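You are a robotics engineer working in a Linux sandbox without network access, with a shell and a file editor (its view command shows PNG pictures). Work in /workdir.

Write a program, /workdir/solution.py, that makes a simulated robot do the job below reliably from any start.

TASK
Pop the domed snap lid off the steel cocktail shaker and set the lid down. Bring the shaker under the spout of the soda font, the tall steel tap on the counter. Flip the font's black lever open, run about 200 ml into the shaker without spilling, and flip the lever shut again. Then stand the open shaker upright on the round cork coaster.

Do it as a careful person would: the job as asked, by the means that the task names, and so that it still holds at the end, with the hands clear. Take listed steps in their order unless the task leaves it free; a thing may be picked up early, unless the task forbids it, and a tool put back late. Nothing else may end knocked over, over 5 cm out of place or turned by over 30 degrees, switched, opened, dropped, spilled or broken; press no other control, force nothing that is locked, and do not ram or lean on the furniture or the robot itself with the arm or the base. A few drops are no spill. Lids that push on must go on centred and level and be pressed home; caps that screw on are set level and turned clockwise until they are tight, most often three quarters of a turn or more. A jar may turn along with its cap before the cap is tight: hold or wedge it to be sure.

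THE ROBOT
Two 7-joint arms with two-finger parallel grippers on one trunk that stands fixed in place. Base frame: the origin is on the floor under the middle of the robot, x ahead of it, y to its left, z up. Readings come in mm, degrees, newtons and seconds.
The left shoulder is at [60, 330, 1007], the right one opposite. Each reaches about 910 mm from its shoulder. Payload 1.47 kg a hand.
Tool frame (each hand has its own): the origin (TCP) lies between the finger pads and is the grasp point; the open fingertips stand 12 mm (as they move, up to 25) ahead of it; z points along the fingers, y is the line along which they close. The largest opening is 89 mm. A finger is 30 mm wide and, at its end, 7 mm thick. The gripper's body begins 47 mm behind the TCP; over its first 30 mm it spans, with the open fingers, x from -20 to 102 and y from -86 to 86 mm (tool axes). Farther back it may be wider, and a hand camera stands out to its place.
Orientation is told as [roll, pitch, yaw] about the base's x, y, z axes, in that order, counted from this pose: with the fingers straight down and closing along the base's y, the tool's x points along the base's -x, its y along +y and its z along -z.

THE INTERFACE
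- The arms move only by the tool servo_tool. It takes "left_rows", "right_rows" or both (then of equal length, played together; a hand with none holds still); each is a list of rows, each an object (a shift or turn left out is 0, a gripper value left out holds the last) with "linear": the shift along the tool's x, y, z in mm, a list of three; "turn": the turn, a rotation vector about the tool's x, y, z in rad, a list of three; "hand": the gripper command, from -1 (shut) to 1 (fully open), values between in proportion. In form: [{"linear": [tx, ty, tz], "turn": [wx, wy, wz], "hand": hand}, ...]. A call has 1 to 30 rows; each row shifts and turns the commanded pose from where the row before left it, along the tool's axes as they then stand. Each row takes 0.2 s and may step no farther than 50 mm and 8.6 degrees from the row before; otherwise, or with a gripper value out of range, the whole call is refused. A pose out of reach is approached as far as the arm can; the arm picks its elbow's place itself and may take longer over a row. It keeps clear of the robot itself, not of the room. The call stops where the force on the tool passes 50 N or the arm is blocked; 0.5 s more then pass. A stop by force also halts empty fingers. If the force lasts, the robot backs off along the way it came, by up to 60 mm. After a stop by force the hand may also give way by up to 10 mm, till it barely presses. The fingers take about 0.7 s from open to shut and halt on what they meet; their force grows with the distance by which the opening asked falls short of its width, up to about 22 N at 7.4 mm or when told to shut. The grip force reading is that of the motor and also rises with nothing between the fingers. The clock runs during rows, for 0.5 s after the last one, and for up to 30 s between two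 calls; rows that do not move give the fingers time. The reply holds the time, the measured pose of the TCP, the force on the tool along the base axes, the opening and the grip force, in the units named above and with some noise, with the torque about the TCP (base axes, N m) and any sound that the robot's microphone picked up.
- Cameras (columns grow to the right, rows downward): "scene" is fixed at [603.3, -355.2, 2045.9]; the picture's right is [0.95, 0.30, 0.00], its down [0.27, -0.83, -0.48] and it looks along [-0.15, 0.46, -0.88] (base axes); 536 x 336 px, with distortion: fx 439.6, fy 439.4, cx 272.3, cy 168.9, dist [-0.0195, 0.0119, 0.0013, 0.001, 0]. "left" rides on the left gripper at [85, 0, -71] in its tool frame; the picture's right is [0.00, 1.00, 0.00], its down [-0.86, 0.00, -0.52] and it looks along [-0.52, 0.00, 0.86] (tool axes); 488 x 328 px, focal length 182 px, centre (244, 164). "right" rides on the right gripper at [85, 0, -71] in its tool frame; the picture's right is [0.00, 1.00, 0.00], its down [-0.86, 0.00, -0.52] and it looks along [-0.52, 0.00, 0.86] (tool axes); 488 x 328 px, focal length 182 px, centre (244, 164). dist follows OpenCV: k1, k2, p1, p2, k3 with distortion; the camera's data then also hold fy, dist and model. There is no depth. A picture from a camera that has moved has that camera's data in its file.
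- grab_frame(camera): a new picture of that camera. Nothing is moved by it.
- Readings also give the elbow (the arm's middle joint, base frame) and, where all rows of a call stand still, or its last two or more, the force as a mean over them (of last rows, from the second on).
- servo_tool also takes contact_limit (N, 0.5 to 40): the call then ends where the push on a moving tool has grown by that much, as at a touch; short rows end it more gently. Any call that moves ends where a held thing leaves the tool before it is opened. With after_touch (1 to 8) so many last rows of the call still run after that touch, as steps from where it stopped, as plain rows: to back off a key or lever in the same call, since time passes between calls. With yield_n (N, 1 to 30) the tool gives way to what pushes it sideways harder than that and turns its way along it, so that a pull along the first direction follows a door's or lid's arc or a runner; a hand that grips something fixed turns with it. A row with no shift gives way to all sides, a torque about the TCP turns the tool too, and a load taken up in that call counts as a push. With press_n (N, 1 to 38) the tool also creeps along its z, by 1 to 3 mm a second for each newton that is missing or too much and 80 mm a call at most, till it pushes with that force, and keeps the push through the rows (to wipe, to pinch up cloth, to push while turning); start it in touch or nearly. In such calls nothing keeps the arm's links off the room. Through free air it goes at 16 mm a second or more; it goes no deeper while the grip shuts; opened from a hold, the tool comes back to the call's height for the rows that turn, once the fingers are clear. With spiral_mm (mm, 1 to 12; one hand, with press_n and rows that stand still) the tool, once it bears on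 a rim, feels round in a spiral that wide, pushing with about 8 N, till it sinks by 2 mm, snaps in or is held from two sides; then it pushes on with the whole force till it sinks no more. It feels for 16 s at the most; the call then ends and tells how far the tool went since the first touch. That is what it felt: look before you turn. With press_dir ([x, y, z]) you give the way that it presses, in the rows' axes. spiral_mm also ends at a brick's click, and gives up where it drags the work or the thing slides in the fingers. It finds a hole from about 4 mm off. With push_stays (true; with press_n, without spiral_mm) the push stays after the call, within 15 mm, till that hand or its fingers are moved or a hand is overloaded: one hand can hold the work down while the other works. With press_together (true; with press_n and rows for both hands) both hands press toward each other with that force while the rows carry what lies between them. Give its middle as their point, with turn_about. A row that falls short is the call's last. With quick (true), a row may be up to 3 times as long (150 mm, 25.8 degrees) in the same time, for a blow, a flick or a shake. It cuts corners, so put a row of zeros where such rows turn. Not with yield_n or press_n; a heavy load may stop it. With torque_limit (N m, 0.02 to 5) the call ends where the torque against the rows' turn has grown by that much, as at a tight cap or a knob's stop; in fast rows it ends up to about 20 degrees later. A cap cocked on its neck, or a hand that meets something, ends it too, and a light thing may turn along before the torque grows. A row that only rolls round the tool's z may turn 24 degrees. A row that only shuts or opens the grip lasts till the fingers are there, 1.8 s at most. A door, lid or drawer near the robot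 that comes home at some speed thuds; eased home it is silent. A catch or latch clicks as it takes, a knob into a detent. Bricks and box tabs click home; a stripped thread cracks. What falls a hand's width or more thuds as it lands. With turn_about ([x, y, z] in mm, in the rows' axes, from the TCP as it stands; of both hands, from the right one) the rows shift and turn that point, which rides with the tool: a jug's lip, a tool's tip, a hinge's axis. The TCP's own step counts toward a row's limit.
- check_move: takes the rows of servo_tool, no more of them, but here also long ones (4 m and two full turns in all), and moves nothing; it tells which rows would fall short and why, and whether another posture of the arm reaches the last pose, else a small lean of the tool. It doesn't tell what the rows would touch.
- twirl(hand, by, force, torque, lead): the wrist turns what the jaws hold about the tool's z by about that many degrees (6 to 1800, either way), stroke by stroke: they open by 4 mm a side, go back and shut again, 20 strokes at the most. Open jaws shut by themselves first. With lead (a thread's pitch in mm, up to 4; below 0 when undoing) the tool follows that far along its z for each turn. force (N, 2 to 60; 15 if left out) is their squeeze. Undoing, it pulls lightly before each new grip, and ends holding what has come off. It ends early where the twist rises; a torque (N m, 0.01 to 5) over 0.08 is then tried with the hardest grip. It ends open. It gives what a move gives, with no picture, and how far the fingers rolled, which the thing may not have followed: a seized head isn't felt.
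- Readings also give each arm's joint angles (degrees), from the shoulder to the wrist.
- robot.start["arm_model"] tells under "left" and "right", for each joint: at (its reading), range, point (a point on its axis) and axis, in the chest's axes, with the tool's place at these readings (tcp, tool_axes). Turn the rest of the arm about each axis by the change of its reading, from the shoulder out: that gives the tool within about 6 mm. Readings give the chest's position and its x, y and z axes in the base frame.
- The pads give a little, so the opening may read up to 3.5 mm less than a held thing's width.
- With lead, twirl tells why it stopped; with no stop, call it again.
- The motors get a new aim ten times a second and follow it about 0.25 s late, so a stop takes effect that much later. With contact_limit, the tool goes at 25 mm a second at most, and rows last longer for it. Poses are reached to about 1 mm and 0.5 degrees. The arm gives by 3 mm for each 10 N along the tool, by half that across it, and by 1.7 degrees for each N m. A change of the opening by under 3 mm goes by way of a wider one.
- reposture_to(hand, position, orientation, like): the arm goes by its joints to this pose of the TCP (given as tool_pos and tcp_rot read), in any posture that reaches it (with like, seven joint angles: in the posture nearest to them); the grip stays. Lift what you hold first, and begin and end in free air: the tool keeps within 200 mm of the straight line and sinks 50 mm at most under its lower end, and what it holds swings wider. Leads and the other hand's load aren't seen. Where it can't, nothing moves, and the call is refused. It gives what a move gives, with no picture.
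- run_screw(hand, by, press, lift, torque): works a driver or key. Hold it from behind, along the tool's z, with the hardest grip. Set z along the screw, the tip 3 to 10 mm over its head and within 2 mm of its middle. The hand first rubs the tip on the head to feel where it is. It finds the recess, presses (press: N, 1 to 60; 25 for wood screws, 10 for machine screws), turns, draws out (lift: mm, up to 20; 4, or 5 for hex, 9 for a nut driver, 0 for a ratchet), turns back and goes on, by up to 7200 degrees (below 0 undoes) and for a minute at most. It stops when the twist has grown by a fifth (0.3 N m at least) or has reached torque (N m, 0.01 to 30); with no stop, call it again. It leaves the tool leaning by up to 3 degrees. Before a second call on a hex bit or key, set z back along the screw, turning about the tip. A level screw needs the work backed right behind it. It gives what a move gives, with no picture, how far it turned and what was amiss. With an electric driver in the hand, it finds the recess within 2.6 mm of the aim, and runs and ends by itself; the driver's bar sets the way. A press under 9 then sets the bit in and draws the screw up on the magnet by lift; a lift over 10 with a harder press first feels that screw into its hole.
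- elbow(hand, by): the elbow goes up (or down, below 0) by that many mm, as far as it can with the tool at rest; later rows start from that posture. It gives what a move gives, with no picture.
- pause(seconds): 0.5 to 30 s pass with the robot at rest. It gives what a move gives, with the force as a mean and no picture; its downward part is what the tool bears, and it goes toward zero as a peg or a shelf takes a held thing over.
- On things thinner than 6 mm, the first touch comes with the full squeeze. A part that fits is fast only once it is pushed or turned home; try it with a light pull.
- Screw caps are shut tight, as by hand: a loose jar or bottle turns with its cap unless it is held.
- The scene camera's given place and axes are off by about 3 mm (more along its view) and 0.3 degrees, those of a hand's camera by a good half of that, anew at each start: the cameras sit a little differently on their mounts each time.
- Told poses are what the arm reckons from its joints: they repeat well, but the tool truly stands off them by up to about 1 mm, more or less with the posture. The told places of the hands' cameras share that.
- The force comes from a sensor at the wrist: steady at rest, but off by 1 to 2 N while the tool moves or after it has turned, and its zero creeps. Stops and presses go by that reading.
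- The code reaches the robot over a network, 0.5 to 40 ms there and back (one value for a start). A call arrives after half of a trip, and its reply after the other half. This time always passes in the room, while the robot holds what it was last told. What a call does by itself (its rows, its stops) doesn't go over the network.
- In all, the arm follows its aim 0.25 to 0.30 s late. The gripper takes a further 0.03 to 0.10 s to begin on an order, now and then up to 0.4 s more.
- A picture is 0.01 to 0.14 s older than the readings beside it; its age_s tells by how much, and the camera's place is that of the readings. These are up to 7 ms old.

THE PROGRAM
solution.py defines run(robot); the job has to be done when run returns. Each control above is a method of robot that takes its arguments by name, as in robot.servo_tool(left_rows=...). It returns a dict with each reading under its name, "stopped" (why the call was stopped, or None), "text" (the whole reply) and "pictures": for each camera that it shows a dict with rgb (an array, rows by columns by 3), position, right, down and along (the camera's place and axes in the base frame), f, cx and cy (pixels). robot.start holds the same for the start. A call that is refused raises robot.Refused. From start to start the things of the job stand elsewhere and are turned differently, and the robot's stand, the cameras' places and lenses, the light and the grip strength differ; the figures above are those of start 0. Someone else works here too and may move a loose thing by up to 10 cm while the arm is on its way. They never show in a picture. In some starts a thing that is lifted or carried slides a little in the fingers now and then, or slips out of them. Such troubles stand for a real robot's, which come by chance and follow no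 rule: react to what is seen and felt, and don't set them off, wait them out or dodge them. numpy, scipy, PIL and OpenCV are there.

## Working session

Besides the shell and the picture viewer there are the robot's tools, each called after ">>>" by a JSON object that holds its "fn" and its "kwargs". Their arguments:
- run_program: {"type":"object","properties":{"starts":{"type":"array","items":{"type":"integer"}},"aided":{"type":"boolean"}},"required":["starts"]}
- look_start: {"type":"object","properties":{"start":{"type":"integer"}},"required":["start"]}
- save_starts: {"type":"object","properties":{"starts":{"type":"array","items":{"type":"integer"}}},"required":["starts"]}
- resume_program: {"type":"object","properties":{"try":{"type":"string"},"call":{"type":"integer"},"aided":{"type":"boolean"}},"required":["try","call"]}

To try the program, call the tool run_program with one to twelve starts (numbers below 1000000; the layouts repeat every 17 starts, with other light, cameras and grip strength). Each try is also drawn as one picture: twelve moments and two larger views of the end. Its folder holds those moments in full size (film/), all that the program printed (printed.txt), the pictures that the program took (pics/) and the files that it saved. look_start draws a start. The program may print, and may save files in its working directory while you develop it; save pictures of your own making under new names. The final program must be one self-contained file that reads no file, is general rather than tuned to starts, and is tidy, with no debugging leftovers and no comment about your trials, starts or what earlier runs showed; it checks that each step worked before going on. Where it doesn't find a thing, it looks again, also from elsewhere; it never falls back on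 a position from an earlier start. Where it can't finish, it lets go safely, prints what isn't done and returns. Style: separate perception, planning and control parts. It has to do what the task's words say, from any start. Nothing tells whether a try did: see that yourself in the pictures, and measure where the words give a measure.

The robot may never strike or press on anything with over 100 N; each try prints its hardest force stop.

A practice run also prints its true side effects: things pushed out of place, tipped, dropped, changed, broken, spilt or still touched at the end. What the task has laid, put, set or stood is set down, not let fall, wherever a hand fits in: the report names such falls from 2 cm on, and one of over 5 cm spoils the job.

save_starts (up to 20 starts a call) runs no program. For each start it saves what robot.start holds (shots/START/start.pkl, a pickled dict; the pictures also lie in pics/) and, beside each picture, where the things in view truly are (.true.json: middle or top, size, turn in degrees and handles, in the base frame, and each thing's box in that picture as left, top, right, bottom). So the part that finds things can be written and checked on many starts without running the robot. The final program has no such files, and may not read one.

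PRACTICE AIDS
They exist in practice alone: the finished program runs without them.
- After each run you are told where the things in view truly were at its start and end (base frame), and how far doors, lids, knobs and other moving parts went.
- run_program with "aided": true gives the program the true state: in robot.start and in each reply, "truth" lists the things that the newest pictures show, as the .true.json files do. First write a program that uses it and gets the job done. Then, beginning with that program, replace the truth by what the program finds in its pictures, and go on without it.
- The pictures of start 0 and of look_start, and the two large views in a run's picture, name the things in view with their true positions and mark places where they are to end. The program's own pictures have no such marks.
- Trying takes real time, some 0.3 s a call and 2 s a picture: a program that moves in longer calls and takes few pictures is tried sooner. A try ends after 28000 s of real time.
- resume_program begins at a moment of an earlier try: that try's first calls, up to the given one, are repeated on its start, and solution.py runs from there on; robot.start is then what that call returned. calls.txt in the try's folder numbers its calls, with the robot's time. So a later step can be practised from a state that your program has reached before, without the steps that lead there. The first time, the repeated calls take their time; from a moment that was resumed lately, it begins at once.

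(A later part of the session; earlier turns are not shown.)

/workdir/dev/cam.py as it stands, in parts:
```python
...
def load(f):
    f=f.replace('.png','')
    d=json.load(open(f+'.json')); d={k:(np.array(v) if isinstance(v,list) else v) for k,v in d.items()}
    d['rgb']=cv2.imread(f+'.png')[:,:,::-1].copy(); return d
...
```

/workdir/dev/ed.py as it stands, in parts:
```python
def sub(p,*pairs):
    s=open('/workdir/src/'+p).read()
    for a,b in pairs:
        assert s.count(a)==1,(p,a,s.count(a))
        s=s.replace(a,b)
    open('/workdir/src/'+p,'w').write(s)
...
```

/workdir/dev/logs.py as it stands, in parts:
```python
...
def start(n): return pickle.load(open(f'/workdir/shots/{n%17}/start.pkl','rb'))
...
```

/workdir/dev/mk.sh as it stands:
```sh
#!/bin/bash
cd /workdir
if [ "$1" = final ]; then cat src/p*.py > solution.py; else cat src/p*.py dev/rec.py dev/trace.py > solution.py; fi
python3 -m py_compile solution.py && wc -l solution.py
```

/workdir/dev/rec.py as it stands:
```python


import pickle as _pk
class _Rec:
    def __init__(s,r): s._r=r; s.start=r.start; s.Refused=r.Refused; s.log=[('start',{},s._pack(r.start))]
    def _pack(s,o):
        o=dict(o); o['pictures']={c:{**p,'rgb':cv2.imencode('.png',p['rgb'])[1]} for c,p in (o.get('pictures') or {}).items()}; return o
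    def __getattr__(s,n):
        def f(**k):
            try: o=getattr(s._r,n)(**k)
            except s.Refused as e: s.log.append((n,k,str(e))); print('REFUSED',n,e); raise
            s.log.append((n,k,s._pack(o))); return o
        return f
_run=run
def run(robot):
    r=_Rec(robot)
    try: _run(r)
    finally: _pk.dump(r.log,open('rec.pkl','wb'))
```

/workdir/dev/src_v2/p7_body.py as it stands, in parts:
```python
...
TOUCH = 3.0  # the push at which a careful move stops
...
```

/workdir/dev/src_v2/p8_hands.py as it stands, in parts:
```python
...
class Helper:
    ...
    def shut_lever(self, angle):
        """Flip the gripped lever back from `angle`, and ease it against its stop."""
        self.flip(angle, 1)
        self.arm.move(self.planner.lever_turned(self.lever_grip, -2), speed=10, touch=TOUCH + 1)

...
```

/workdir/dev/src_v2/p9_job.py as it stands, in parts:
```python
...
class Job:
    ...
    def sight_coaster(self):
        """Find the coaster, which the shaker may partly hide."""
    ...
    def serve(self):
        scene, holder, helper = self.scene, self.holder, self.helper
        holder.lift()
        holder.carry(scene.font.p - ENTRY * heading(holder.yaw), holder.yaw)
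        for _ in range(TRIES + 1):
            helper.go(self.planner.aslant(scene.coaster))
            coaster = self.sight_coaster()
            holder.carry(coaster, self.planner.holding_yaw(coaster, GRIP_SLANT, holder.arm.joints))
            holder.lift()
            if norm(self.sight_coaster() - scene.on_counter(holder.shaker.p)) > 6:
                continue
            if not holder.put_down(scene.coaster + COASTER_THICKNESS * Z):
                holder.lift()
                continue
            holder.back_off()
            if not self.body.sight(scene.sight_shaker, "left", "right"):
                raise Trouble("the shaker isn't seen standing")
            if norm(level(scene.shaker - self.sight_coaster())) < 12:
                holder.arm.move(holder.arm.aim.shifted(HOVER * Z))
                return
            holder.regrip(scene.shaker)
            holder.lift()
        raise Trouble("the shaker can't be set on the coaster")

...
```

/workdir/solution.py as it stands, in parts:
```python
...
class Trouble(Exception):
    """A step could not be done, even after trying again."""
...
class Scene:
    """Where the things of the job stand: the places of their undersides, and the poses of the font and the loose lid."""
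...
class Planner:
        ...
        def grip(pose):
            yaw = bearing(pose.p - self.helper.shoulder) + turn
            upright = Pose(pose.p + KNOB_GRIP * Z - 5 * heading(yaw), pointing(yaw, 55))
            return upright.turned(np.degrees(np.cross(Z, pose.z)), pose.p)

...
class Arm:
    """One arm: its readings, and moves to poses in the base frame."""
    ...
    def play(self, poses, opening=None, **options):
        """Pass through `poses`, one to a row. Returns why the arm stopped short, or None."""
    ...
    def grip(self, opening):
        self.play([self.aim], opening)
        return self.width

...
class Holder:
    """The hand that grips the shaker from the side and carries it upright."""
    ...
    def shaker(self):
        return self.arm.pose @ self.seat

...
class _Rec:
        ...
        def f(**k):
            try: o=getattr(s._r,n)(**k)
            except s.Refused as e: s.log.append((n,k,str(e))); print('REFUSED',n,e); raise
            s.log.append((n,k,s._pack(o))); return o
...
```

```bash
cd /workdir; cat > /tmp/e.py <<'EOF'
exec(open('/workdir/dev/ed.py').read())
sub('p8_hands.py',("speed=10, touch=TOUCH + 1)","speed=10, touch=2 * TOUCH)"))
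sub('p9_job.py',("self.sight_coaster())) < 12:","self.sight_coaster())) < 15:"))
EOF
python3 /tmp/e.py
python3 - <<'EOF'
import pickle,glob
for n in (30,31,32,33,34,35,36,37,38,39,40,41):
    log=pickle.load(open(f'/workdir/runs/024_start{n}/rec.pkl','rb'))
    print(n,log[0][2]['pictures']['scene']['position'])
EOF
```

```text
30 [ 342.8  229.  2137.5]
31 [ 413.8  148.2 2107.2]
32 [ 655.7  138.6 2123.7]
33 [ 519.1  396.2 2092.6]
34 [ 104.2  134.2 2045. ]
35 [ 250.9  193.8 2122.7]
36 [ 316.2  127.8 2146.1]
37 [ 578.1 -306.5 2066.4]
38 [ 533.  -335.6 2055.4]
39 [ 728.7  180.7 2058.2]
40 [ 374.9  169.5 2153.7]
41 [ 710.9  242.4 2098.3]
```

```bash
cd /workdir; cat > dev/fault.py <<'EOF'


# ---- dev: injected faults, keyed by start
_KEY={343:30,414:31,656:32,519:33,104:34,251:35,316:36,578:37,533:38,729:39,375:40,711:41}
def _inject(kind,*a):
    print('FAULT',kind,a); n=[0]
    if kind=='shaker':   # the first k sightings show it elsewhere
        k,off=a; f=Scene.sight_shaker; init=Scene.__init__
        def i(s,*x): init(s,*x); s._true=s.shaker.copy(); s.shaker=s.shaker+off
        def g(s,*x):
            n[0]+=1
            return True if n[0]<=k else f(s,*x)
        Scene.__init__=i; Scene.sight_shaker=g
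    if kind=='coaster':
        k,off=a; f=Scene.sight_coaster; init=Scene.__init__
        def i(s,*x): init(s,*x); s.coaster=s.coaster+off
        def g(s,*x):
            n[0]+=1
            return True if n[0]<=k else f(s,*x)
        Scene.__init__=i; Scene.sight_coaster=g
    if kind=='drop':   # let the shaker fall in the k-th carry at stride j
        k,j=a; c=Holder.carry; mv=Arm.move; m=[0]
        def carry(s,*x): n[0]+=1; return c(s,*x)
        def move(s,*x,**kw):
            r=mv(s,*x,**kw)
            if s.side=='left' and n[0]==k:
                m[0]+=1
                if m[0]==j: s.grip(89); s.play([s.aim]*2); s.grip(0)
            return r
        Holder.carry=carry; Arm.move=move
    if kind=='survey':
        init=Scene.__init__
        def i(s,*x):
            init(s,*x); n[0]+=1; print('survey',s.shaker,s.coaster,s.font.p,s.missing)
            if n[0]<=a[0]: s.missing=['font']
        Scene.__init__=i
    if kind=='raise':
        cls,name,k=a; cls=globals()[cls]; f=getattr(cls,name)
        def g(s,*x,**kw):
            n[0]+=1
            if n[0]==k: raise Trouble('injected')
            return f(s,*x,**kw)
        setattr(cls,name,g)
_run3=run
def run(robot):
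    _inject(*FAULTS[_KEY[int(round(robot.start['pictures']['scene']['position'][0]))]])
    _run3(robot)
EOF
dev/mk.sh; (cat dev/fault.py; cat <<'EOF'
FAULTS={30:('shaker',2,np.array([0,-100.,0])),31:('shaker',3,np.array([-60,60.,0])),32:('shaker',4,np.array([35,10.,0])),
33:('coaster',2,np.array([-30,90.,0])),34:('coaster',1,np.array([70,-70.,0])),35:('drop',1,6),36:('drop',4,5),37:('drop',2,5),
38:('survey',2),39:('raise','Helper','put_lid_down',1),40:('raise','Job','weigh',2),41:('raise','Job','sight_coaster',2)}
EOF
) >> solution.py
```

```text
1687 solution.py
```

>>> {"fn": "run_program", "kwargs": {"starts": [30,31,32,33,34,35,36,37,38,39,40,41], "aided": true}}

```text
start 30: the program ran to its end; ended at 208 s after 133 calls; force stops 0; side effects: none; picture: runs/025_start30/film.png
truly, at the start (base frame, mm): cocktail shaker middle [360.0, 70.0, 975.0], turned -90.0 degrees; coaster middle [330.0, -130.0, 903.0], turned -90.0 degrees; yellow-banded cup middle [490.0, 350.0, 941.0], turned -90.0 degrees; shaker lid middle [360.0, 70.0, 1069.0], turned -90.0 degrees; green-banded cup middle [515.0, 470.0, 941.0], turned -90.0 degrees; muddler middle [485.0, 200.0, 914.0], turned -82.0 degrees; red-banded cup middle [500.0, 600.0, 941.0], turned -90.0 degrees; blue-banded cup middle [630.0, 530.0, 941.0], turned -90.0 degrees; lid middle [840.0, 280.0, 1118.0], turned -98.0 degrees; lid middle [840.0, 410.0, 1129.0], turned -85.0 degrees
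truly, at the end (base frame, mm): cocktail shaker middle [331.0, -129.0, 981.0], turned -128.0 degrees; coaster middle [330.0, -130.0, 903.0], turned -90.0 degrees; shaker lid middle [271.0, -19.0, 929.0], turned -87.0 degrees; guest card middle [480.0, 0.0, 900.0], turned -1.0 degrees; guest card middle [500.0, -100.0, 900.0], turned 8.0 degrees; guest card middle [470.0, -200.0, 900.0], turned 17.0 degrees; muddler middle [485.0, 200.0, 914.0], turned -82.0 degrees; soda font lever middle [765.0, -120.0, 1246.0], turned to 0.1 degrees (shut 0.0, open 40.0); drip tray grate middle [710.0, -120.0, 911.0], turned -90.0 degrees; soda font drip tray middle [710.0, -120.0, 909.0], turned -90.0 degrees; syrup pump middle [811.0, 100.0, 1115.0], slid to -0.0 (shut 0.0, open 20.0)
truly, parts that move: soda font lever turns from 0 (shut) to 40 (open) degrees: 0 at the start, 0 to 38.7 on the way, 0.1 at the end; syrup pump slides from 0 (shut) to 20 (open) mm: -0 at the start, -0 to -0 on the way, -0 at the end
FAULT shaker (2, array([   0., -100.,    0.]))
The filled shaker stands on the coaster.

start 31: the program ran to its end; ended at 207 s after 134 calls; force stops 0; side effects: none; picture: runs/025_start31/film.png
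truly, at the start (base frame, mm): cocktail shaker middle [360.0, 120.0, 975.0], turned -90.0 degrees; coaster middle [330.0, -80.0, 903.0], turned -90.0 degrees; shaker lid middle [360.0, 120.0, 1069.0], turned -90.0 degrees; yellow-banded cup middle [490.0, 400.0, 941.0], turned -90.0 degrees; muddler middle [485.0, 250.0, 914.0], turned -82.0 degrees; green-banded cup middle [515.0, 520.0, 941.0], turned -90.0 degrees; guest card middle [470.0, -150.0, 900.0], turned 17.0 degrees
truly, at the end (base frame, mm): cocktail shaker middle [333.0, -80.0, 981.0], turned -112.0 degrees; coaster middle [330.0, -81.0, 903.0], turned -90.0 degrees; shaker lid middle [271.0, 32.0, 929.0], turned -87.0 degrees; guest card middle [480.0, 50.0, 900.0], turned -1.0 degrees; guest card middle [500.0, -50.0, 900.0], turned 8.0 degrees; guest card middle [470.0, -150.0, 900.0], turned 17.0 degrees; muddler middle [485.0, 250.0, 914.0], turned -82.0 degrees; soda font lever middle [765.0, -70.0, 1246.0], turned to 0.0 degrees (shut 0.0, open 40.0); drip tray grate middle [710.0, -70.0, 911.0], turned -90.0 degrees; soda font drip tray middle [710.0, -70.0, 909.0], turned -90.0 degrees
truly, parts that move: soda font lever turns from 0 (shut) to 40 (open) degrees: 0 at the start, 0 to 38.1 on the way, 0 at the end; syrup pump slides from 0 (shut) to 20 (open) mm: -0 at the start, -0 to -0 on the way, -0 at the end
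FAULT shaker (3, array([-60.,  60.,   0.]))
REFUSED reposture_to it found no way there; nothing moved
The filled shaker stands on the coaster.

start 32: the program ran to its end; ended at 208 s after 137 calls; force stops 0; side effects: none; picture: runs/025_start32/film.png
truly, at the start (base frame, mm): cocktail shaker middle [410.0, 120.0, 975.0], turned -90.0 degrees; coaster middle [380.0, -80.0, 903.0], turned -90.0 degrees; shaker lid middle [410.0, 120.0, 1069.0], turned -90.0 degrees; yellow-banded cup middle [540.0, 400.0, 941.0], turned -90.0 degrees; muddler middle [535.0, 250.0, 914.0], turned -82.0 degrees; green-banded cup middle [565.0, 520.0, 941.0], turned -90.0 degrees
truly, at the end (base frame, mm): cocktail shaker middle [380.0, -80.0, 981.0], turned -107.0 degrees; coaster middle [380.0, -80.0, 903.0], turned -90.0 degrees; shaker lid middle [316.0, 37.0, 929.0], turned -83.0 degrees; guest card middle [530.0, 50.0, 900.0], turned -1.0 degrees; guest card middle [550.0, -50.0, 900.0], turned 8.0 degrees; guest card middle [520.0, -150.0, 900.0], turned 17.0 degrees; muddler middle [535.0, 250.0, 914.0], turned -82.0 degrees; soda font lever middle [815.0, -70.0, 1246.0], turned to -0.0 degrees (shut 0.0, open 40.0); drip tray grate middle [760.0, -70.0, 911.0], turned -90.0 degrees; soda font drip tray middle [760.0, -70.0, 909.0], turned -90.0 degrees
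truly, parts that move: soda font lever turns from 0 (shut) to 40 (open) degrees: 0 at the start, 0 to 38.2 on the way, -0 at the end; syrup pump slides from 0 (shut) to 20 (open) mm: -0 at the start, -0 to -0 on the way, -0 at the end
FAULT shaker (4, array([35., 10.,  0.]))
The filled shaker stands on the coaster.

start 33: the program ran to its end; ended at 321 s after 235 calls; force stops 0; side effects: muddler was pushed out of place; picture: runs/025_start33/film.png
truly, at the start (base frame, mm): cocktail shaker middle [360.0, 20.0, 975.0], turned -90.0 degrees; coaster middle [330.0, -180.0, 903.0], turned -90.0 degrees; yellow-banded cup middle [490.0, 300.0, 941.0], turned -90.0 degrees; green-banded cup middle [515.0, 420.0, 941.0], turned -90.0 degrees; shaker lid middle [360.0, 20.0, 1069.0], turned -90.0 degrees; red-banded cup middle [500.0, 550.0, 941.0], turned -90.0 degrees; muddler middle [485.0, 150.0, 914.0], turned -82.0 degrees; blue-banded cup middle [630.0, 480.0, 941.0], turned -90.0 degrees; lid middle [840.0, 230.0, 1118.0], turned -98.0 degrees
truly, at the end (base frame, mm): cocktail shaker middle [330.0, -180.0, 981.0], turned -117.0 degrees; coaster middle [330.0, -180.0, 903.0], turned -90.0 degrees; guest card middle [480.0, -50.0, 900.0], turned -1.0 degrees; guest card middle [500.0, -150.0, 900.0], turned 8.0 degrees; shaker lid middle [505.0, 99.0, 929.0], turned -105.0 degrees; guest card middle [470.0, -250.0, 900.0], turned 17.0 degrees; muddler middle [442.0, 146.0, 911.0], turned -87.0 degrees; soda font lever middle [765.0, -170.0, 1246.0], turned to 0.3 degrees (shut 0.0, open 40.0); drip tray grate middle [710.0, -170.0, 911.0], turned -90.0 degrees; soda font drip tray middle [710.0, -170.0, 909.0], turned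 -90.0 degrees
truly, parts that move: soda font lever turns from 0 (shut) to 40 (open) degrees: 0 at the start, 0 to 37.8 on the way, 0.3 at the end; syrup pump slides from 0 (shut) to 20 (open) mm: -0 at the start, -0 to -0 on the way, -0 at the end
FAULT coaster (2, array([-30.,  90.,   0.]))
The filled shaker stands on the coaster.

start 34: the program ran to its end; ended at 210 s after 134 calls; force stops 0; side effects: none; picture: runs/025_start34/film.png
truly, at the start (base frame, mm): cocktail shaker middle [360.0, 170.0, 975.0], turned -90.0 degrees; coaster middle [330.0, -30.0, 903.0], turned -90.0 degrees; shaker lid middle [360.0, 170.0, 1069.0], turned -90.0 degrees; yellow-banded cup middle [490.0, 450.0, 941.0], turned -90.0 degrees; muddler middle [485.0, 300.0, 914.0], turned -82.0 degrees; green-banded cup middle [515.0, 570.0, 941.0], turned -90.0 degrees; guest card middle [470.0, -100.0, 900.0], turned 17.0 degrees; guest card middle [480.0, 100.0, 900.0], turned -1.0 degrees
truly, at the end (base frame, mm): cocktail shaker middle [334.0, -26.0, 981.0], turned -144.0 degrees; coaster middle [330.0, -30.0, 903.0], turned -90.0 degrees; guest card middle [480.0, 100.0, 900.0], turned -1.0 degrees; shaker lid middle [276.0, 76.0, 929.0], turned -87.0 degrees; guest card middle [500.0, 0.0, 900.0], turned 8.0 degrees; guest card middle [470.0, -100.0, 900.0], turned 17.0 degrees; muddler middle [485.0, 300.0, 914.0], turned -82.0 degrees; soda font lever middle [765.0, -20.0, 1246.0], turned to 0.0 degrees (shut 0.0, open 40.0); drip tray grate middle [710.0, -20.0, 911.0], turned -90.0 degrees; soda font drip tray middle [710.0, -20.0, 909.0], turned -90.0 degrees; syrup pump middle [811.0, 200.0, 1115.0], slid to -0.0 (shut 0.0,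 open 20.0)
truly, parts that move: soda font lever turns from 0 (shut) to 40 (open) degrees: 0 at the start, 0 to 38.5 on the way, 0 at the end; syrup pump slides from 0 (shut) to 20 (open) mm: -0 at the start, -0 to -0 on the way, -0 at the end
FAULT coaster (1, array([ 70., -70.,   0.]))
The filled shaker stands on the coaster.

start 35: the program ran to its end; ended at 104 s after 104 calls; force stops 0; side effects: shaker tipped; shaker was dropped, not set down; picture: runs/025_start35/film.png
truly, at the start (base frame, mm): cocktail shaker middle [360.0, 120.0, 975.0], turned -90.0 degrees; coaster middle [330.0, -80.0, 903.0], turned -90.0 degrees; shaker lid middle [360.0, 120.0, 1069.0], turned -90.0 degrees; yellow-banded cup middle [490.0, 400.0, 941.0], turned -90.0 degrees; muddler middle [485.0, 250.0, 914.0], turned -82.0 degrees; green-banded cup middle [515.0, 520.0, 941.0], turned -90.0 degrees
truly, at the end (base frame, mm): cocktail shaker middle [456.0, -145.0, 938.0], turned -18.0 degrees; coaster middle [330.0, -80.0, 903.0], turned -90.0 degrees; shaker lid middle [271.0, 34.0, 929.0], turned -86.0 degrees; soda font lever middle [765.0, -70.0, 1246.0], turned to 0.0 degrees (shut 0.0, open 40.0); guest card middle [480.0, 50.0, 900.0], turned -1.0 degrees; guest card middle [500.0, -52.0, 900.0], turned 9.0 degrees; muddler middle [485.0, 250.0, 914.0], turned -82.0 degrees; guest card middle [470.0, -152.0, 900.0], turned 17.0 degrees; syrup pump middle [811.0, 150.0, 1115.0], slid to -0.0 (shut 0.0, open 20.0); yellow-banded cup middle [490.0, 400.0, 941.0], turned -90.0 degrees; drip tray grate middle [710.0, -70.0, 911.0], turned -90.0 degrees; soda font drip tray middle [710.0, -70.0, 909.0], turned -90.0 degrees; syrup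 pump bottle middle [830.0, 150.0, 991.0], turned -90.0 degrees
truly, parts that move: soda font lever turns from 0 (shut) to 40 (open) degrees: 0 at the start, 0 to 0 on the way, 0 at the end; syrup pump slides from 0 (shut) to 20 (open) mm: -0 at the start, -0 to -0 on the way, -0 at the end
FAULT drop (1, 6)
Stopped: the shaker can't be gripped again. Not done: bring the shaker under the spout; run the soda and shut the lever; stand the shaker on the coaster.

start 36: the program ran to its end; ended at 224 s after 149 calls; force stops 0; side effects: none; picture: runs/025_start36/film.png
truly, at the start (base frame, mm): cocktail shaker middle [360.0, 70.0, 975.0], turned -90.0 degrees; coaster middle [330.0, -130.0, 903.0], turned -90.0 degrees; shaker lid middle [360.0, 70.0, 1069.0], turned -90.0 degrees; yellow-banded cup middle [490.0, 350.0, 941.0], turned -90.0 degrees; green-banded cup middle [515.0, 470.0, 941.0], turned -90.0 degrees; muddler middle [485.0, 200.0, 914.0], turned -82.0 degrees; red-banded cup middle [500.0, 600.0, 941.0], turned -90.0 degrees
truly, at the end (base frame, mm): cocktail shaker middle [329.0, -129.0, 981.0], turned -119.0 degrees; coaster middle [330.0, -130.0, 903.0], turned -90.0 degrees; shaker lid middle [267.0, -11.0, 929.0], turned -88.0 degrees; guest card middle [480.0, 0.0, 900.0], turned -1.0 degrees; guest card middle [500.0, -100.0, 900.0], turned 8.0 degrees; guest card middle [470.0, -200.0, 900.0], turned 17.0 degrees; muddler middle [485.0, 200.0, 914.0], turned -82.0 degrees; soda font lever middle [765.0, -120.0, 1246.0], turned to -0.0 degrees (shut 0.0, open 40.0); drip tray grate middle [710.0, -120.0, 911.0], turned -90.0 degrees; soda font drip tray middle [710.0, -120.0, 909.0], turned -90.0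 degrees
truly, parts that move: soda font lever turns from 0 (shut) to 40 (open) degrees: 0 at the start, 0 to 38.3 on the way, -0 at the end; syrup pump slides from 0 (shut) to 20 (open) mm: -0 at the start, -0 to -0 on the way, -0 at the end
FAULT drop (4, 5)
The filled shaker stands on the coaster.

start 37: the program ran to its end; ended at 206 s after 129 calls; force stops 0; side effects: none; picture: runs/025_start37/film.png
truly, at the start (base frame, mm): cocktail shaker middle [360.0, 170.0, 975.0], turned -90.0 degrees; coaster middle [330.0, -30.0, 903.0], turned -90.0 degrees; shaker lid middle [360.0, 170.0, 1069.0], turned -90.0 degrees; guest card middle [470.0, -100.0, 900.0], turned 17.0 degrees
truly, at the end (base frame, mm): cocktail shaker middle [332.0, -25.0, 981.0], turned -123.0 degrees; coaster middle [330.0, -30.0, 903.0], turned -90.0 degrees; shaker lid middle [262.0, 94.0, 929.0], turned -85.0 degrees; guest card middle [480.0, 100.0, 900.0], turned -1.0 degrees; guest card middle [500.0, 0.0, 900.0], turned 8.0 degrees; guest card middle [470.0, -100.0, 900.0], turned 17.0 degrees; muddler middle [485.0, 300.0, 914.0], turned -82.0 degrees; soda font lever middle [765.0, -20.0, 1246.0], turned to -0.0 degrees (shut 0.0, open 40.0); drip tray grate middle [710.0, -20.0, 911.0], turned -90.0 degrees; soda font drip tray middle [710.0, -20.0, 909.0], turned -90.0 degrees
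truly, parts that move: soda font lever turns from 0 (shut) to 40 (open) degrees: 0 at the start, 0 to 38.7 on the way, -0 at the end; syrup pump slides from 0 (shut) to 20 (open) mm: -0 at the start, -0 to -0 on the way, -0 at the end
FAULT drop (2, 5)
The filled shaker stands on the coaster.

start 38: the program ran to its end; ended at 214 s after 131 calls; force stops 0; side effects: none; picture: runs/025_start38/film.png
truly, at the start (base frame, mm): cocktail shaker middle [460.0, 120.0, 975.0], turned -90.0 degrees; coaster middle [430.0, -80.0, 903.0], turned -90.0 degrees; shaker lid middle [460.0, 120.0, 1069.0], turned -90.0 degrees; yellow-banded cup middle [590.0, 400.0, 941.0], turned -90.0 degrees; muddler middle [585.0, 250.0, 914.0], turned -82.0 degrees; guest card middle [570.0, -150.0, 900.0], turned 17.0 degrees
truly, at the end (base frame, mm): cocktail shaker middle [430.0, -79.0, 981.0], turned -106.0 degrees; coaster middle [430.0, -80.0, 903.0], turned -90.0 degrees; shaker lid middle [361.0, 45.0, 929.0], turned -87.0 degrees; guest card middle [580.0, 50.0, 900.0], turned -1.0 degrees; guest card middle [600.0, -50.0, 900.0], turned 8.0 degrees; guest card middle [570.0, -150.0, 900.0], turned 17.0 degrees; muddler middle [585.0, 250.0, 914.0], turned -82.0 degrees; soda font lever middle [865.0, -70.0, 1246.0], turned to -0.0 degrees (shut 0.0, open 40.0); drip tray grate middle [810.0, -70.0, 911.0], turned -90.0 degrees
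truly, parts that move: soda font lever turns from 0 (shut) to 40 (open) degrees: 0 at the start, 0 to 38.2 on the way, -0 at the end; syrup pump slides from 0 (shut) to 20 (open) mm: -0 at the start, -0 to -0 on the way, -0 at the end
FAULT survey (2,)
survey [460.1 119.  899.5] [431.  -83.  899.5] [813.  -73.5 899.5] []
survey [460.4 119.  901. ] [431. -83. 901.] [813.5 -73.5 901. ] []
survey [459.5 118.4 899.5] [431.5 -83.5 899.5] [812.  -74.  899.5] []
The filled shaker stands on the coaster.

start 39: the program ran to its end; ended at 56 s after 38 calls; force stops 0; side effects: none; picture: runs/025_start39/film.png
truly, at the start (base frame, mm): cocktail shaker middle [360.0, 70.0, 975.0], turned -90.0 degrees; coaster middle [330.0, -130.0, 903.0], turned -90.0 degrees; shaker lid middle [360.0, 70.0, 1069.0], turned -90.0 degrees; yellow-banded cup middle [490.0, 350.0, 941.0], turned -90.0 degrees; green-banded cup middle [515.0, 470.0, 941.0], turned -90.0 degrees; muddler middle [485.0, 200.0, 914.0], turned -82.0 degrees; guest card middle [470.0, -200.0, 900.0], turned 17.0 degrees; red-banded cup middle [500.0, 600.0, 941.0], turned -90.0 degrees; guest card middle [500.0, -100.0, 900.0], turned 8.0 degrees
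truly, at the end (base frame, mm): cocktail shaker middle [360.0, 69.0, 975.0], turned -90.0 degrees; coaster middle [330.0, -130.0, 903.0], turned -90.0 degrees; shaker lid middle [360.0, 69.0, 1071.0], turned -90.0 degrees; muddler middle [485.0, 200.0, 914.0], turned -82.0 degrees; yellow-banded cup middle [490.0, 350.0, 941.0], turned -90.0 degrees; guest card middle [480.0, 0.0, 900.0], turned -1.0 degrees; guest card middle [500.0, -100.0, 900.0], turned 8.0 degrees; green-banded cup middle [515.0, 470.0, 941.0], turned -90.0 degrees; guest card middle [470.0, -200.0, 900.0], turned 17.0 degrees
truly, parts that move: soda font lever turns from 0 (shut) to 40 (open) degrees: 0 at the start, 0 to 0 on the way, 0 at the end
FAULT raise ('Helper', 'put_lid_down', 1)
Stopped: injected. Not done: pop the lid off and set it down; bring the shaker under the spout; run the soda and shut the lever; stand the shaker on the coaster.

start 40: the program ran to its end; ended at 137 s after 91 calls; force stops 0; side effects: none; picture: runs/025_start40/film.png
truly, at the start (base frame, mm): cocktail shaker middle [360.0, 20.0, 975.0], turned -90.0 degrees; coaster middle [330.0, -180.0, 903.0], turned -90.0 degrees; yellow-banded cup middle [490.0, 300.0, 941.0], turned -90.0 degrees; green-banded cup middle [515.0, 420.0, 941.0], turned -90.0 degrees; shaker lid middle [360.0, 20.0, 1069.0], turned -90.0 degrees; red-banded cup middle [500.0, 550.0, 941.0], turned -90.0 degrees; muddler middle [485.0, 150.0, 914.0], turned -82.0 degrees; blue-banded cup middle [630.0, 480.0, 941.0], turned -90.0 degrees; lid middle [840.0, 360.0, 1129.0], turned -85.0 degrees; lid middle [840.0, 230.0, 1118.0], turned -98.0 degrees
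truly, at the end (base frame, mm): cocktail shaker middle [709.0, -171.0, 993.0], turned -67.0 degrees; coaster middle [330.0, -180.0, 903.0], turned -90.0 degrees; soda font lever middle [765.0, -170.0, 1246.0], turned to 0.1 degrees (shut 0.0, open 40.0); drip tray grate middle [710.0, -170.0, 911.0], turned -90.0 degrees; soda font drip tray middle [710.0, -170.0, 909.0], turned -90.0 degrees; syrup pump bottle middle [830.0, 50.0, 991.0], turned -90.0 degrees; guest card middle [500.0, -150.0, 900.0], turned 8.0 degrees; guest card middle [480.0, -50.0, 900.0], turned -1.0 degrees; syrup pump middle [811.0, 50.0, 1115.0], slid to -0.0 (shut 0.0, open 20.0); guest card middle [470.0, -250.0, 900.0], turned 17.0 degrees; muddler middle [485.0, 150.0, 914.0], turned -82.0 degrees; grenadine bottle middle [840.0, 230.0, 1011.0], turned -98.0 degrees; lid middle [840.0, 230.0, 1118.0], turned -98.0 degrees; shaker lid middle [270.0, -70.0, 929.0], turned -91.0 degrees; yellow-banded cup middle [490.0, 300.0, 941.0], turned -90.0 degrees
truly, parts that move: soda font lever turns from 0 (shut) to 40 (open) degrees: 0 at the start, 0 to 38 on the way, 0.1 at the end; syrup pump slides from 0 (shut) to 20 (open) mm: -0 at the start, -0 to -0 on the way, -0 at the end
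FAULT raise ('Job', 'weigh', 2)
Stopped: injected. Not done: run the soda and shut the lever; stand the shaker on the coaster.

start 41: the program ran to its end; ended at 188 s after 116 calls; force stops 0; side effects: none; picture: runs/025_start41/film.png
truly, at the start (base frame, mm): cocktail shaker middle [360.0, 20.0, 975.0], turned -90.0 degrees; coaster middle [330.0, -180.0, 903.0], turned -90.0 degrees; yellow-banded cup middle [490.0, 300.0, 941.0], turned -90.0 degrees; shaker lid middle [360.0, 20.0, 1069.0], turned -90.0 degrees; green-banded cup middle [515.0, 420.0, 941.0], turned -90.0 degrees; muddler middle [485.0, 150.0, 914.0], turned -82.0 degrees; red-banded cup middle [500.0, 550.0, 941.0], turned -90.0 degrees; blue-banded cup middle [630.0, 480.0, 941.0], turned -90.0 degrees
truly, at the end (base frame, mm): cocktail shaker middle [332.0, -180.0, 981.0], turned -116.0 degrees; coaster middle [330.0, -180.0, 903.0], turned -90.0 degrees; shaker lid middle [272.0, -69.0, 929.0], turned -88.0 degrees; guest card middle [480.0, -50.0, 900.0], turned -1.0 degrees; guest card middle [500.0, -150.0, 900.0], turned 8.0 degrees; guest card middle [470.0, -250.0, 900.0], turned 17.0 degrees; muddler middle [485.0, 150.0, 914.0], turned -82.0 degrees; drip tray grate middle [710.0, -170.0, 911.0], turned -90.0 degrees; soda font drip tray middle [710.0, -170.0, 909.0], turned -90.0 degrees
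truly, parts that move: soda font lever turns from 0 (shut) to 40 (open) degrees: 0 at the start, 0 to 38.5 on the way, 0 at the end; syrup pump slides from 0 (shut) to 20 (open) mm: -0 at the start, -0 to -0 on the way, -0 at the end
FAULT raise ('Job', 'sight_coaster', 2)
Stopped: injected. Not done: stand the shaker on the coaster.
```

```bash
cd /workdir; F() { grep -v '  go(\|look_from\|see_shaker\|look_over\|leave_lid\|inspect' | sed 's/\.0\([],]\)/\1/g; s/\[View[View,]*\],*//; s/stopped in row//; s/the force on the tool changed by as much as was asked; the commanded/TOUCH/' | cut -c1-170; }; sed -n '/^remove_lid/,/^bring_to_spout/p' runs/025_start33/trace.txt | F | head -30;  echo ...; grep -n 'carry\|STOP left\|heard' runs/025_start33/trace.txt | F | head -20; echo == 35; sed -n '/^bring_to_spout/,$p' runs/025_start35/trace.txt | F | head -30
```

```text
remove_lid() -> None  #25-39 t61 w77.7/88.8
  pop_lid(P([360.9, 19.4, 1046.5] z[0, 0, 1]),True) -> True  #25-29 t45 w77.7/35.7
    lid_place([360.9, 19.4, 905.5],[360.9, 19.4, 905.5],-90.8) -> [600, 65, 905.5]  #25-25 t37 w77.7/88.8
    take_lid([P([357.6, 15.6, 1111.5] z[0.37, 0.43, -0.82]),P([596, 62, 970.5] z[0.46, 0.34, -0.82]),60,P([600, 65, 905.5] z[0, 0, 1])]) -> True  #25-28 t42 w77.7/35.7
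    stands_at([360.9, 19.4, 901.6]) -> None  #28-28 t42 w77.7/35.7
    ['heard: pop']
  set_lid_down(True) -> [596.9, 61.8, 901.6]  #29-38 t61 w77.7/88.8
    put_lid_down() -> True  #29-33 t55 w77.7/35.7
      STOP right  15 (right hand): TOUCH at P([596.9, 61.8, 967.6] z[0.46, 0.34, -0.82]) F[0.1, 0.2, 0.4] #33
    refine_lid(P([600, 65, 901.6] z[0, 0, 1]),) -> M(P([602.4, 64.4, 901.6] z[0, 0, 1]),0.67)  #38-38 t61 w77.7/88.8
  calibrate() -> None  #38-39 t61 w77.7/88.8
      find_in_hand(View,P([360.9, 21.1, 980.8] z[-0.02, -1, -0.09]),77.7) -> M(P([358.7, 22.4, 900.8] z[-0, -0.01, 1]),0.48)  #39-39 t61 w77.7/88.8
bring_to_spout() -> None  #39-98 t141 w79.2/88.8
...
20:    ['heard: pop']
40:    carry([703.2, -23.1, 901.6],-87.8) -> None  #44-84 t127 w79.5/88.8
45:      STOP left  1 (left hand): TOUCH p at P([702.6, -30.7, 1027.3] z[0.04, -0.99, -0.13]) F[-0.3, 0, -1.8] #72
50:      STOP left  2 (left hand): TOUCH p at P([701.6, -24.3, 1026.1] z[0.04, -0.99, -0.12]) F[-0.3, -0.1, -1.8] #78
60:    carry([710, -172.5, 901.6],-87.8) -> None  #88-97 t141 w79.2/88.8
86:  carry([704.2, -22.6, 901.6],-87.8) -> None  #113-149 t225 w79.2/88.8
87:    STOP left  2 (left hand): TOUCH p at P([702, -22.6, 1024.8] z[0.04, -0.99, -0.14]) F[-0.4, 0.2, -3.7] #120
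92:    STOP left  2 (left hand): TOUCH p at P([702.5, -21.6, 1023.5] z[0.04, -0.99, -0.13]) F[-0.1, 0, -3.6] #127
97:    STOP left  1 (left hand): TOUCH p at P([702.8, -21.4, 1023.7] z[0.04, -0.99, -0.12]) F[0, -0.3, -3.6] #130
102:    STOP left  2 (left hand): TOUCH p at P([703, -22.1, 1023.6] z[0.04, -0.99, -0.13]) F[-0.9, -0.1, -3.5] #136
107:    STOP left  2 (left hand): TOUCH p at P([703, -20.6, 1023.8] z[0.04, -0.99, -0.13]) F[-1.8, -0.6, -3] #143
115:  carry([300.5, -89, 901.6],-135.1) -> None  #151-193 t279 w78.3/88.8
116:    STOP left  1 (left hand): TOUCH p at P([649.6, 51.9, 1024.6] z[-0.05, -0.99, -0.13]) F[0, 0.4, -3.5] #155
121:    STOP left  1 (left hand): TOUCH p at P([633.1, 59.1, 1024] z[-0.07, -0.99, -0.13]) F[-0.1, 0.5, -3.4] #158
126:    STOP left  1 (left hand): TOUCH p at P([618.4, 62.6, 1024.2] z[-0.09, -0.99, -0.12]) F[0, -0.1, -3.6] #161
131:    STOP left  1 (left hand): TOUCH p at P([605.1, 65.3, 1024.1] z[-0.11, -0.99, -0.12]) F[0, 0.3, -3] #164
136:    STOP left  1 (left hand): TOUCH p at P([597.6, 66.3, 1023.6] z[-0.12, -0.98, -0.13]) F[-0.3, -0.2, -3.4] #167
141:    STOP left  2 (left hand): TOUCH p at P([575.8, 65.9, 1024.4] z[-0.17, -0.98, -0.12]) F[-0.1, 0.4, -3.5] #170
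146:    STOP left  2 (left hand): TOUCH p at P([555.8, 59.4, 1023.6] z[-0.2, -0.97, -0.12]) F[0, -0.3, -3.5] #173
151:    STOP left  1 (left hand): TOUCH p at P([542.4, 54.4, 1023.7] z[-0.23, -0.97, -0.13]) F[-0.1, -0.1, -3.7] #176
== 35
bring_to_spout() -> EXC  #39-102 t102 w88.7/88.7
  face_lever() -> None  #39-42 t66 w76.9/88.7
  bring_to_font() -> EXC  #42-102 t102 w88.7/88.7
    holding_yaw([711, -69.5, 901],20,[97, 29.7, -108.3, 155.2, 91.6, 116.5, -148.6]) -> -61.5  #42-42 t66 w76.9/88.7
    lift() -> None  #42-44 t68 w76.9/88.7
          find_in_hand(View,P([359.7, 123.9, 975.3] z[0.01, -1, -0.09]),76.9) -> M(P([359.3, 117, 901] z[-0, -0, 1]),0.62)  #43-43 t66 w76.9/88.7
    carry([639.5, 62.4, 901],-61.5) -> EXC  #44-102 t102 w88.7/88.7
      lift() -> EXC  #53-102 t102 w88.7/88.7
        regrip([459.1, 10.7, 901]) -> EXC  #53-102 t102 w88.7/88.7
          back_off() -> None  #54-55 t85 w88.7/88.7
          find_near(Shape,[459.1, 10.7, 901],140.0) -> M(P([463.6, 24.8, 901] z[0, 0, 1]),0.13)  #57-57 t85 w88.7/88.7
          find_near(Shape,[459.1, 10.7, 901],140.0) -> M(P([328.6, -42.8, 901] z[0, 0, 1]),0.38)  #60-60 t85 w88.7/88.7
          close_in(-77.9) -> False  #60-66 t92 w88.7/88.7
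            STOP left out of reach at P([313.3, 69.3, 993.3] z[0.21, -0.97, -0.08]) F[-0.2, 0.1, 0] #61
            find_near(Shape,[328.6, -42.8, 907],140.0) -> M(P([458.1, -93.2, 907] z[0, 0, 1]),0.10)  #63-63 t92 w88.7/88.7
            find_near(Shape,[328.6, -42.8, 907],140.0) -> M(P([328, -41.3, 907] z[0, 0, 1]),0.33)  #66-66 t92 w88.7/88.7
          back_off() -> None  #66-67 t94 w88.7/88.7
          find_near(Shape,[328, -41.3, 907],140.0) -> M(P([458.5, -93.9, 907] z[0, 0, 1]),0.10)  #69-69 t94 w88.7/88.7
          find_near(Shape,[328, -41.3, 907],140.0) -> M(P([328, -41.9, 907] z[0, 0, 1]),0.32)  #72-72 t94 w88.7/88.7
          close_in(-77.8) -> False  #72-78 t96 w88.7/88.7
            STOP left out of reach at P([313.3, 69.2, 993.3] z[0.21, -0.97, -0.08]) F[-0.1, -0.1, 0] #73
            find_near(Shape,[328, -41.9, 907],140.0) -> M(P([318.5, -42.9, 907] z[0, 0, 1]),0.10)  #75-75 t96 w88.7/88.7
            find_near(Shape,[328, -41.9, 907],140.0) -> M(P([328, -41.3, 907] z[0, 0, 1]),0.32)  #78-78 t96 w88.7/88.7
          back_off() -> None  #78-79 t97 w88.7/88.7
          find_near(Shape,[328, -41.3, 907],140.0) -> M(P([458.5, -93.9, 907] z[0, 0, 1]),0.10)  #81-81 t97 w88.7/88.7
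          find_near(Shape,[328, -41.3, 907],140.0) -> M(P([328, -41.3, 907] z[0, 0, 1]),0.32)  #84-84 t97 w88.7/88.7
          close_in(-77.8) -> False  #84-90 t98 w88.7/88.7
            STOP left out of reach at P([313.3, 69.2, 993.3] z[0.21, -0.97, -0.08]) F[-0.1, -0.1, 0] #85
            find_near(Shape,[328, -41.3, 907],140.0) -> M(P([459.1, -93.9, 907] z[0, 0, 1]),0.09)  #87-87 t98 w88.7/88.7
            find_near(Shape,[328, -41.3, 907],140.0) -> M(P([328, -41.9, 907] z[0, 0, 1]),0.32)  #90-90 t98 w88.7/88.7
```

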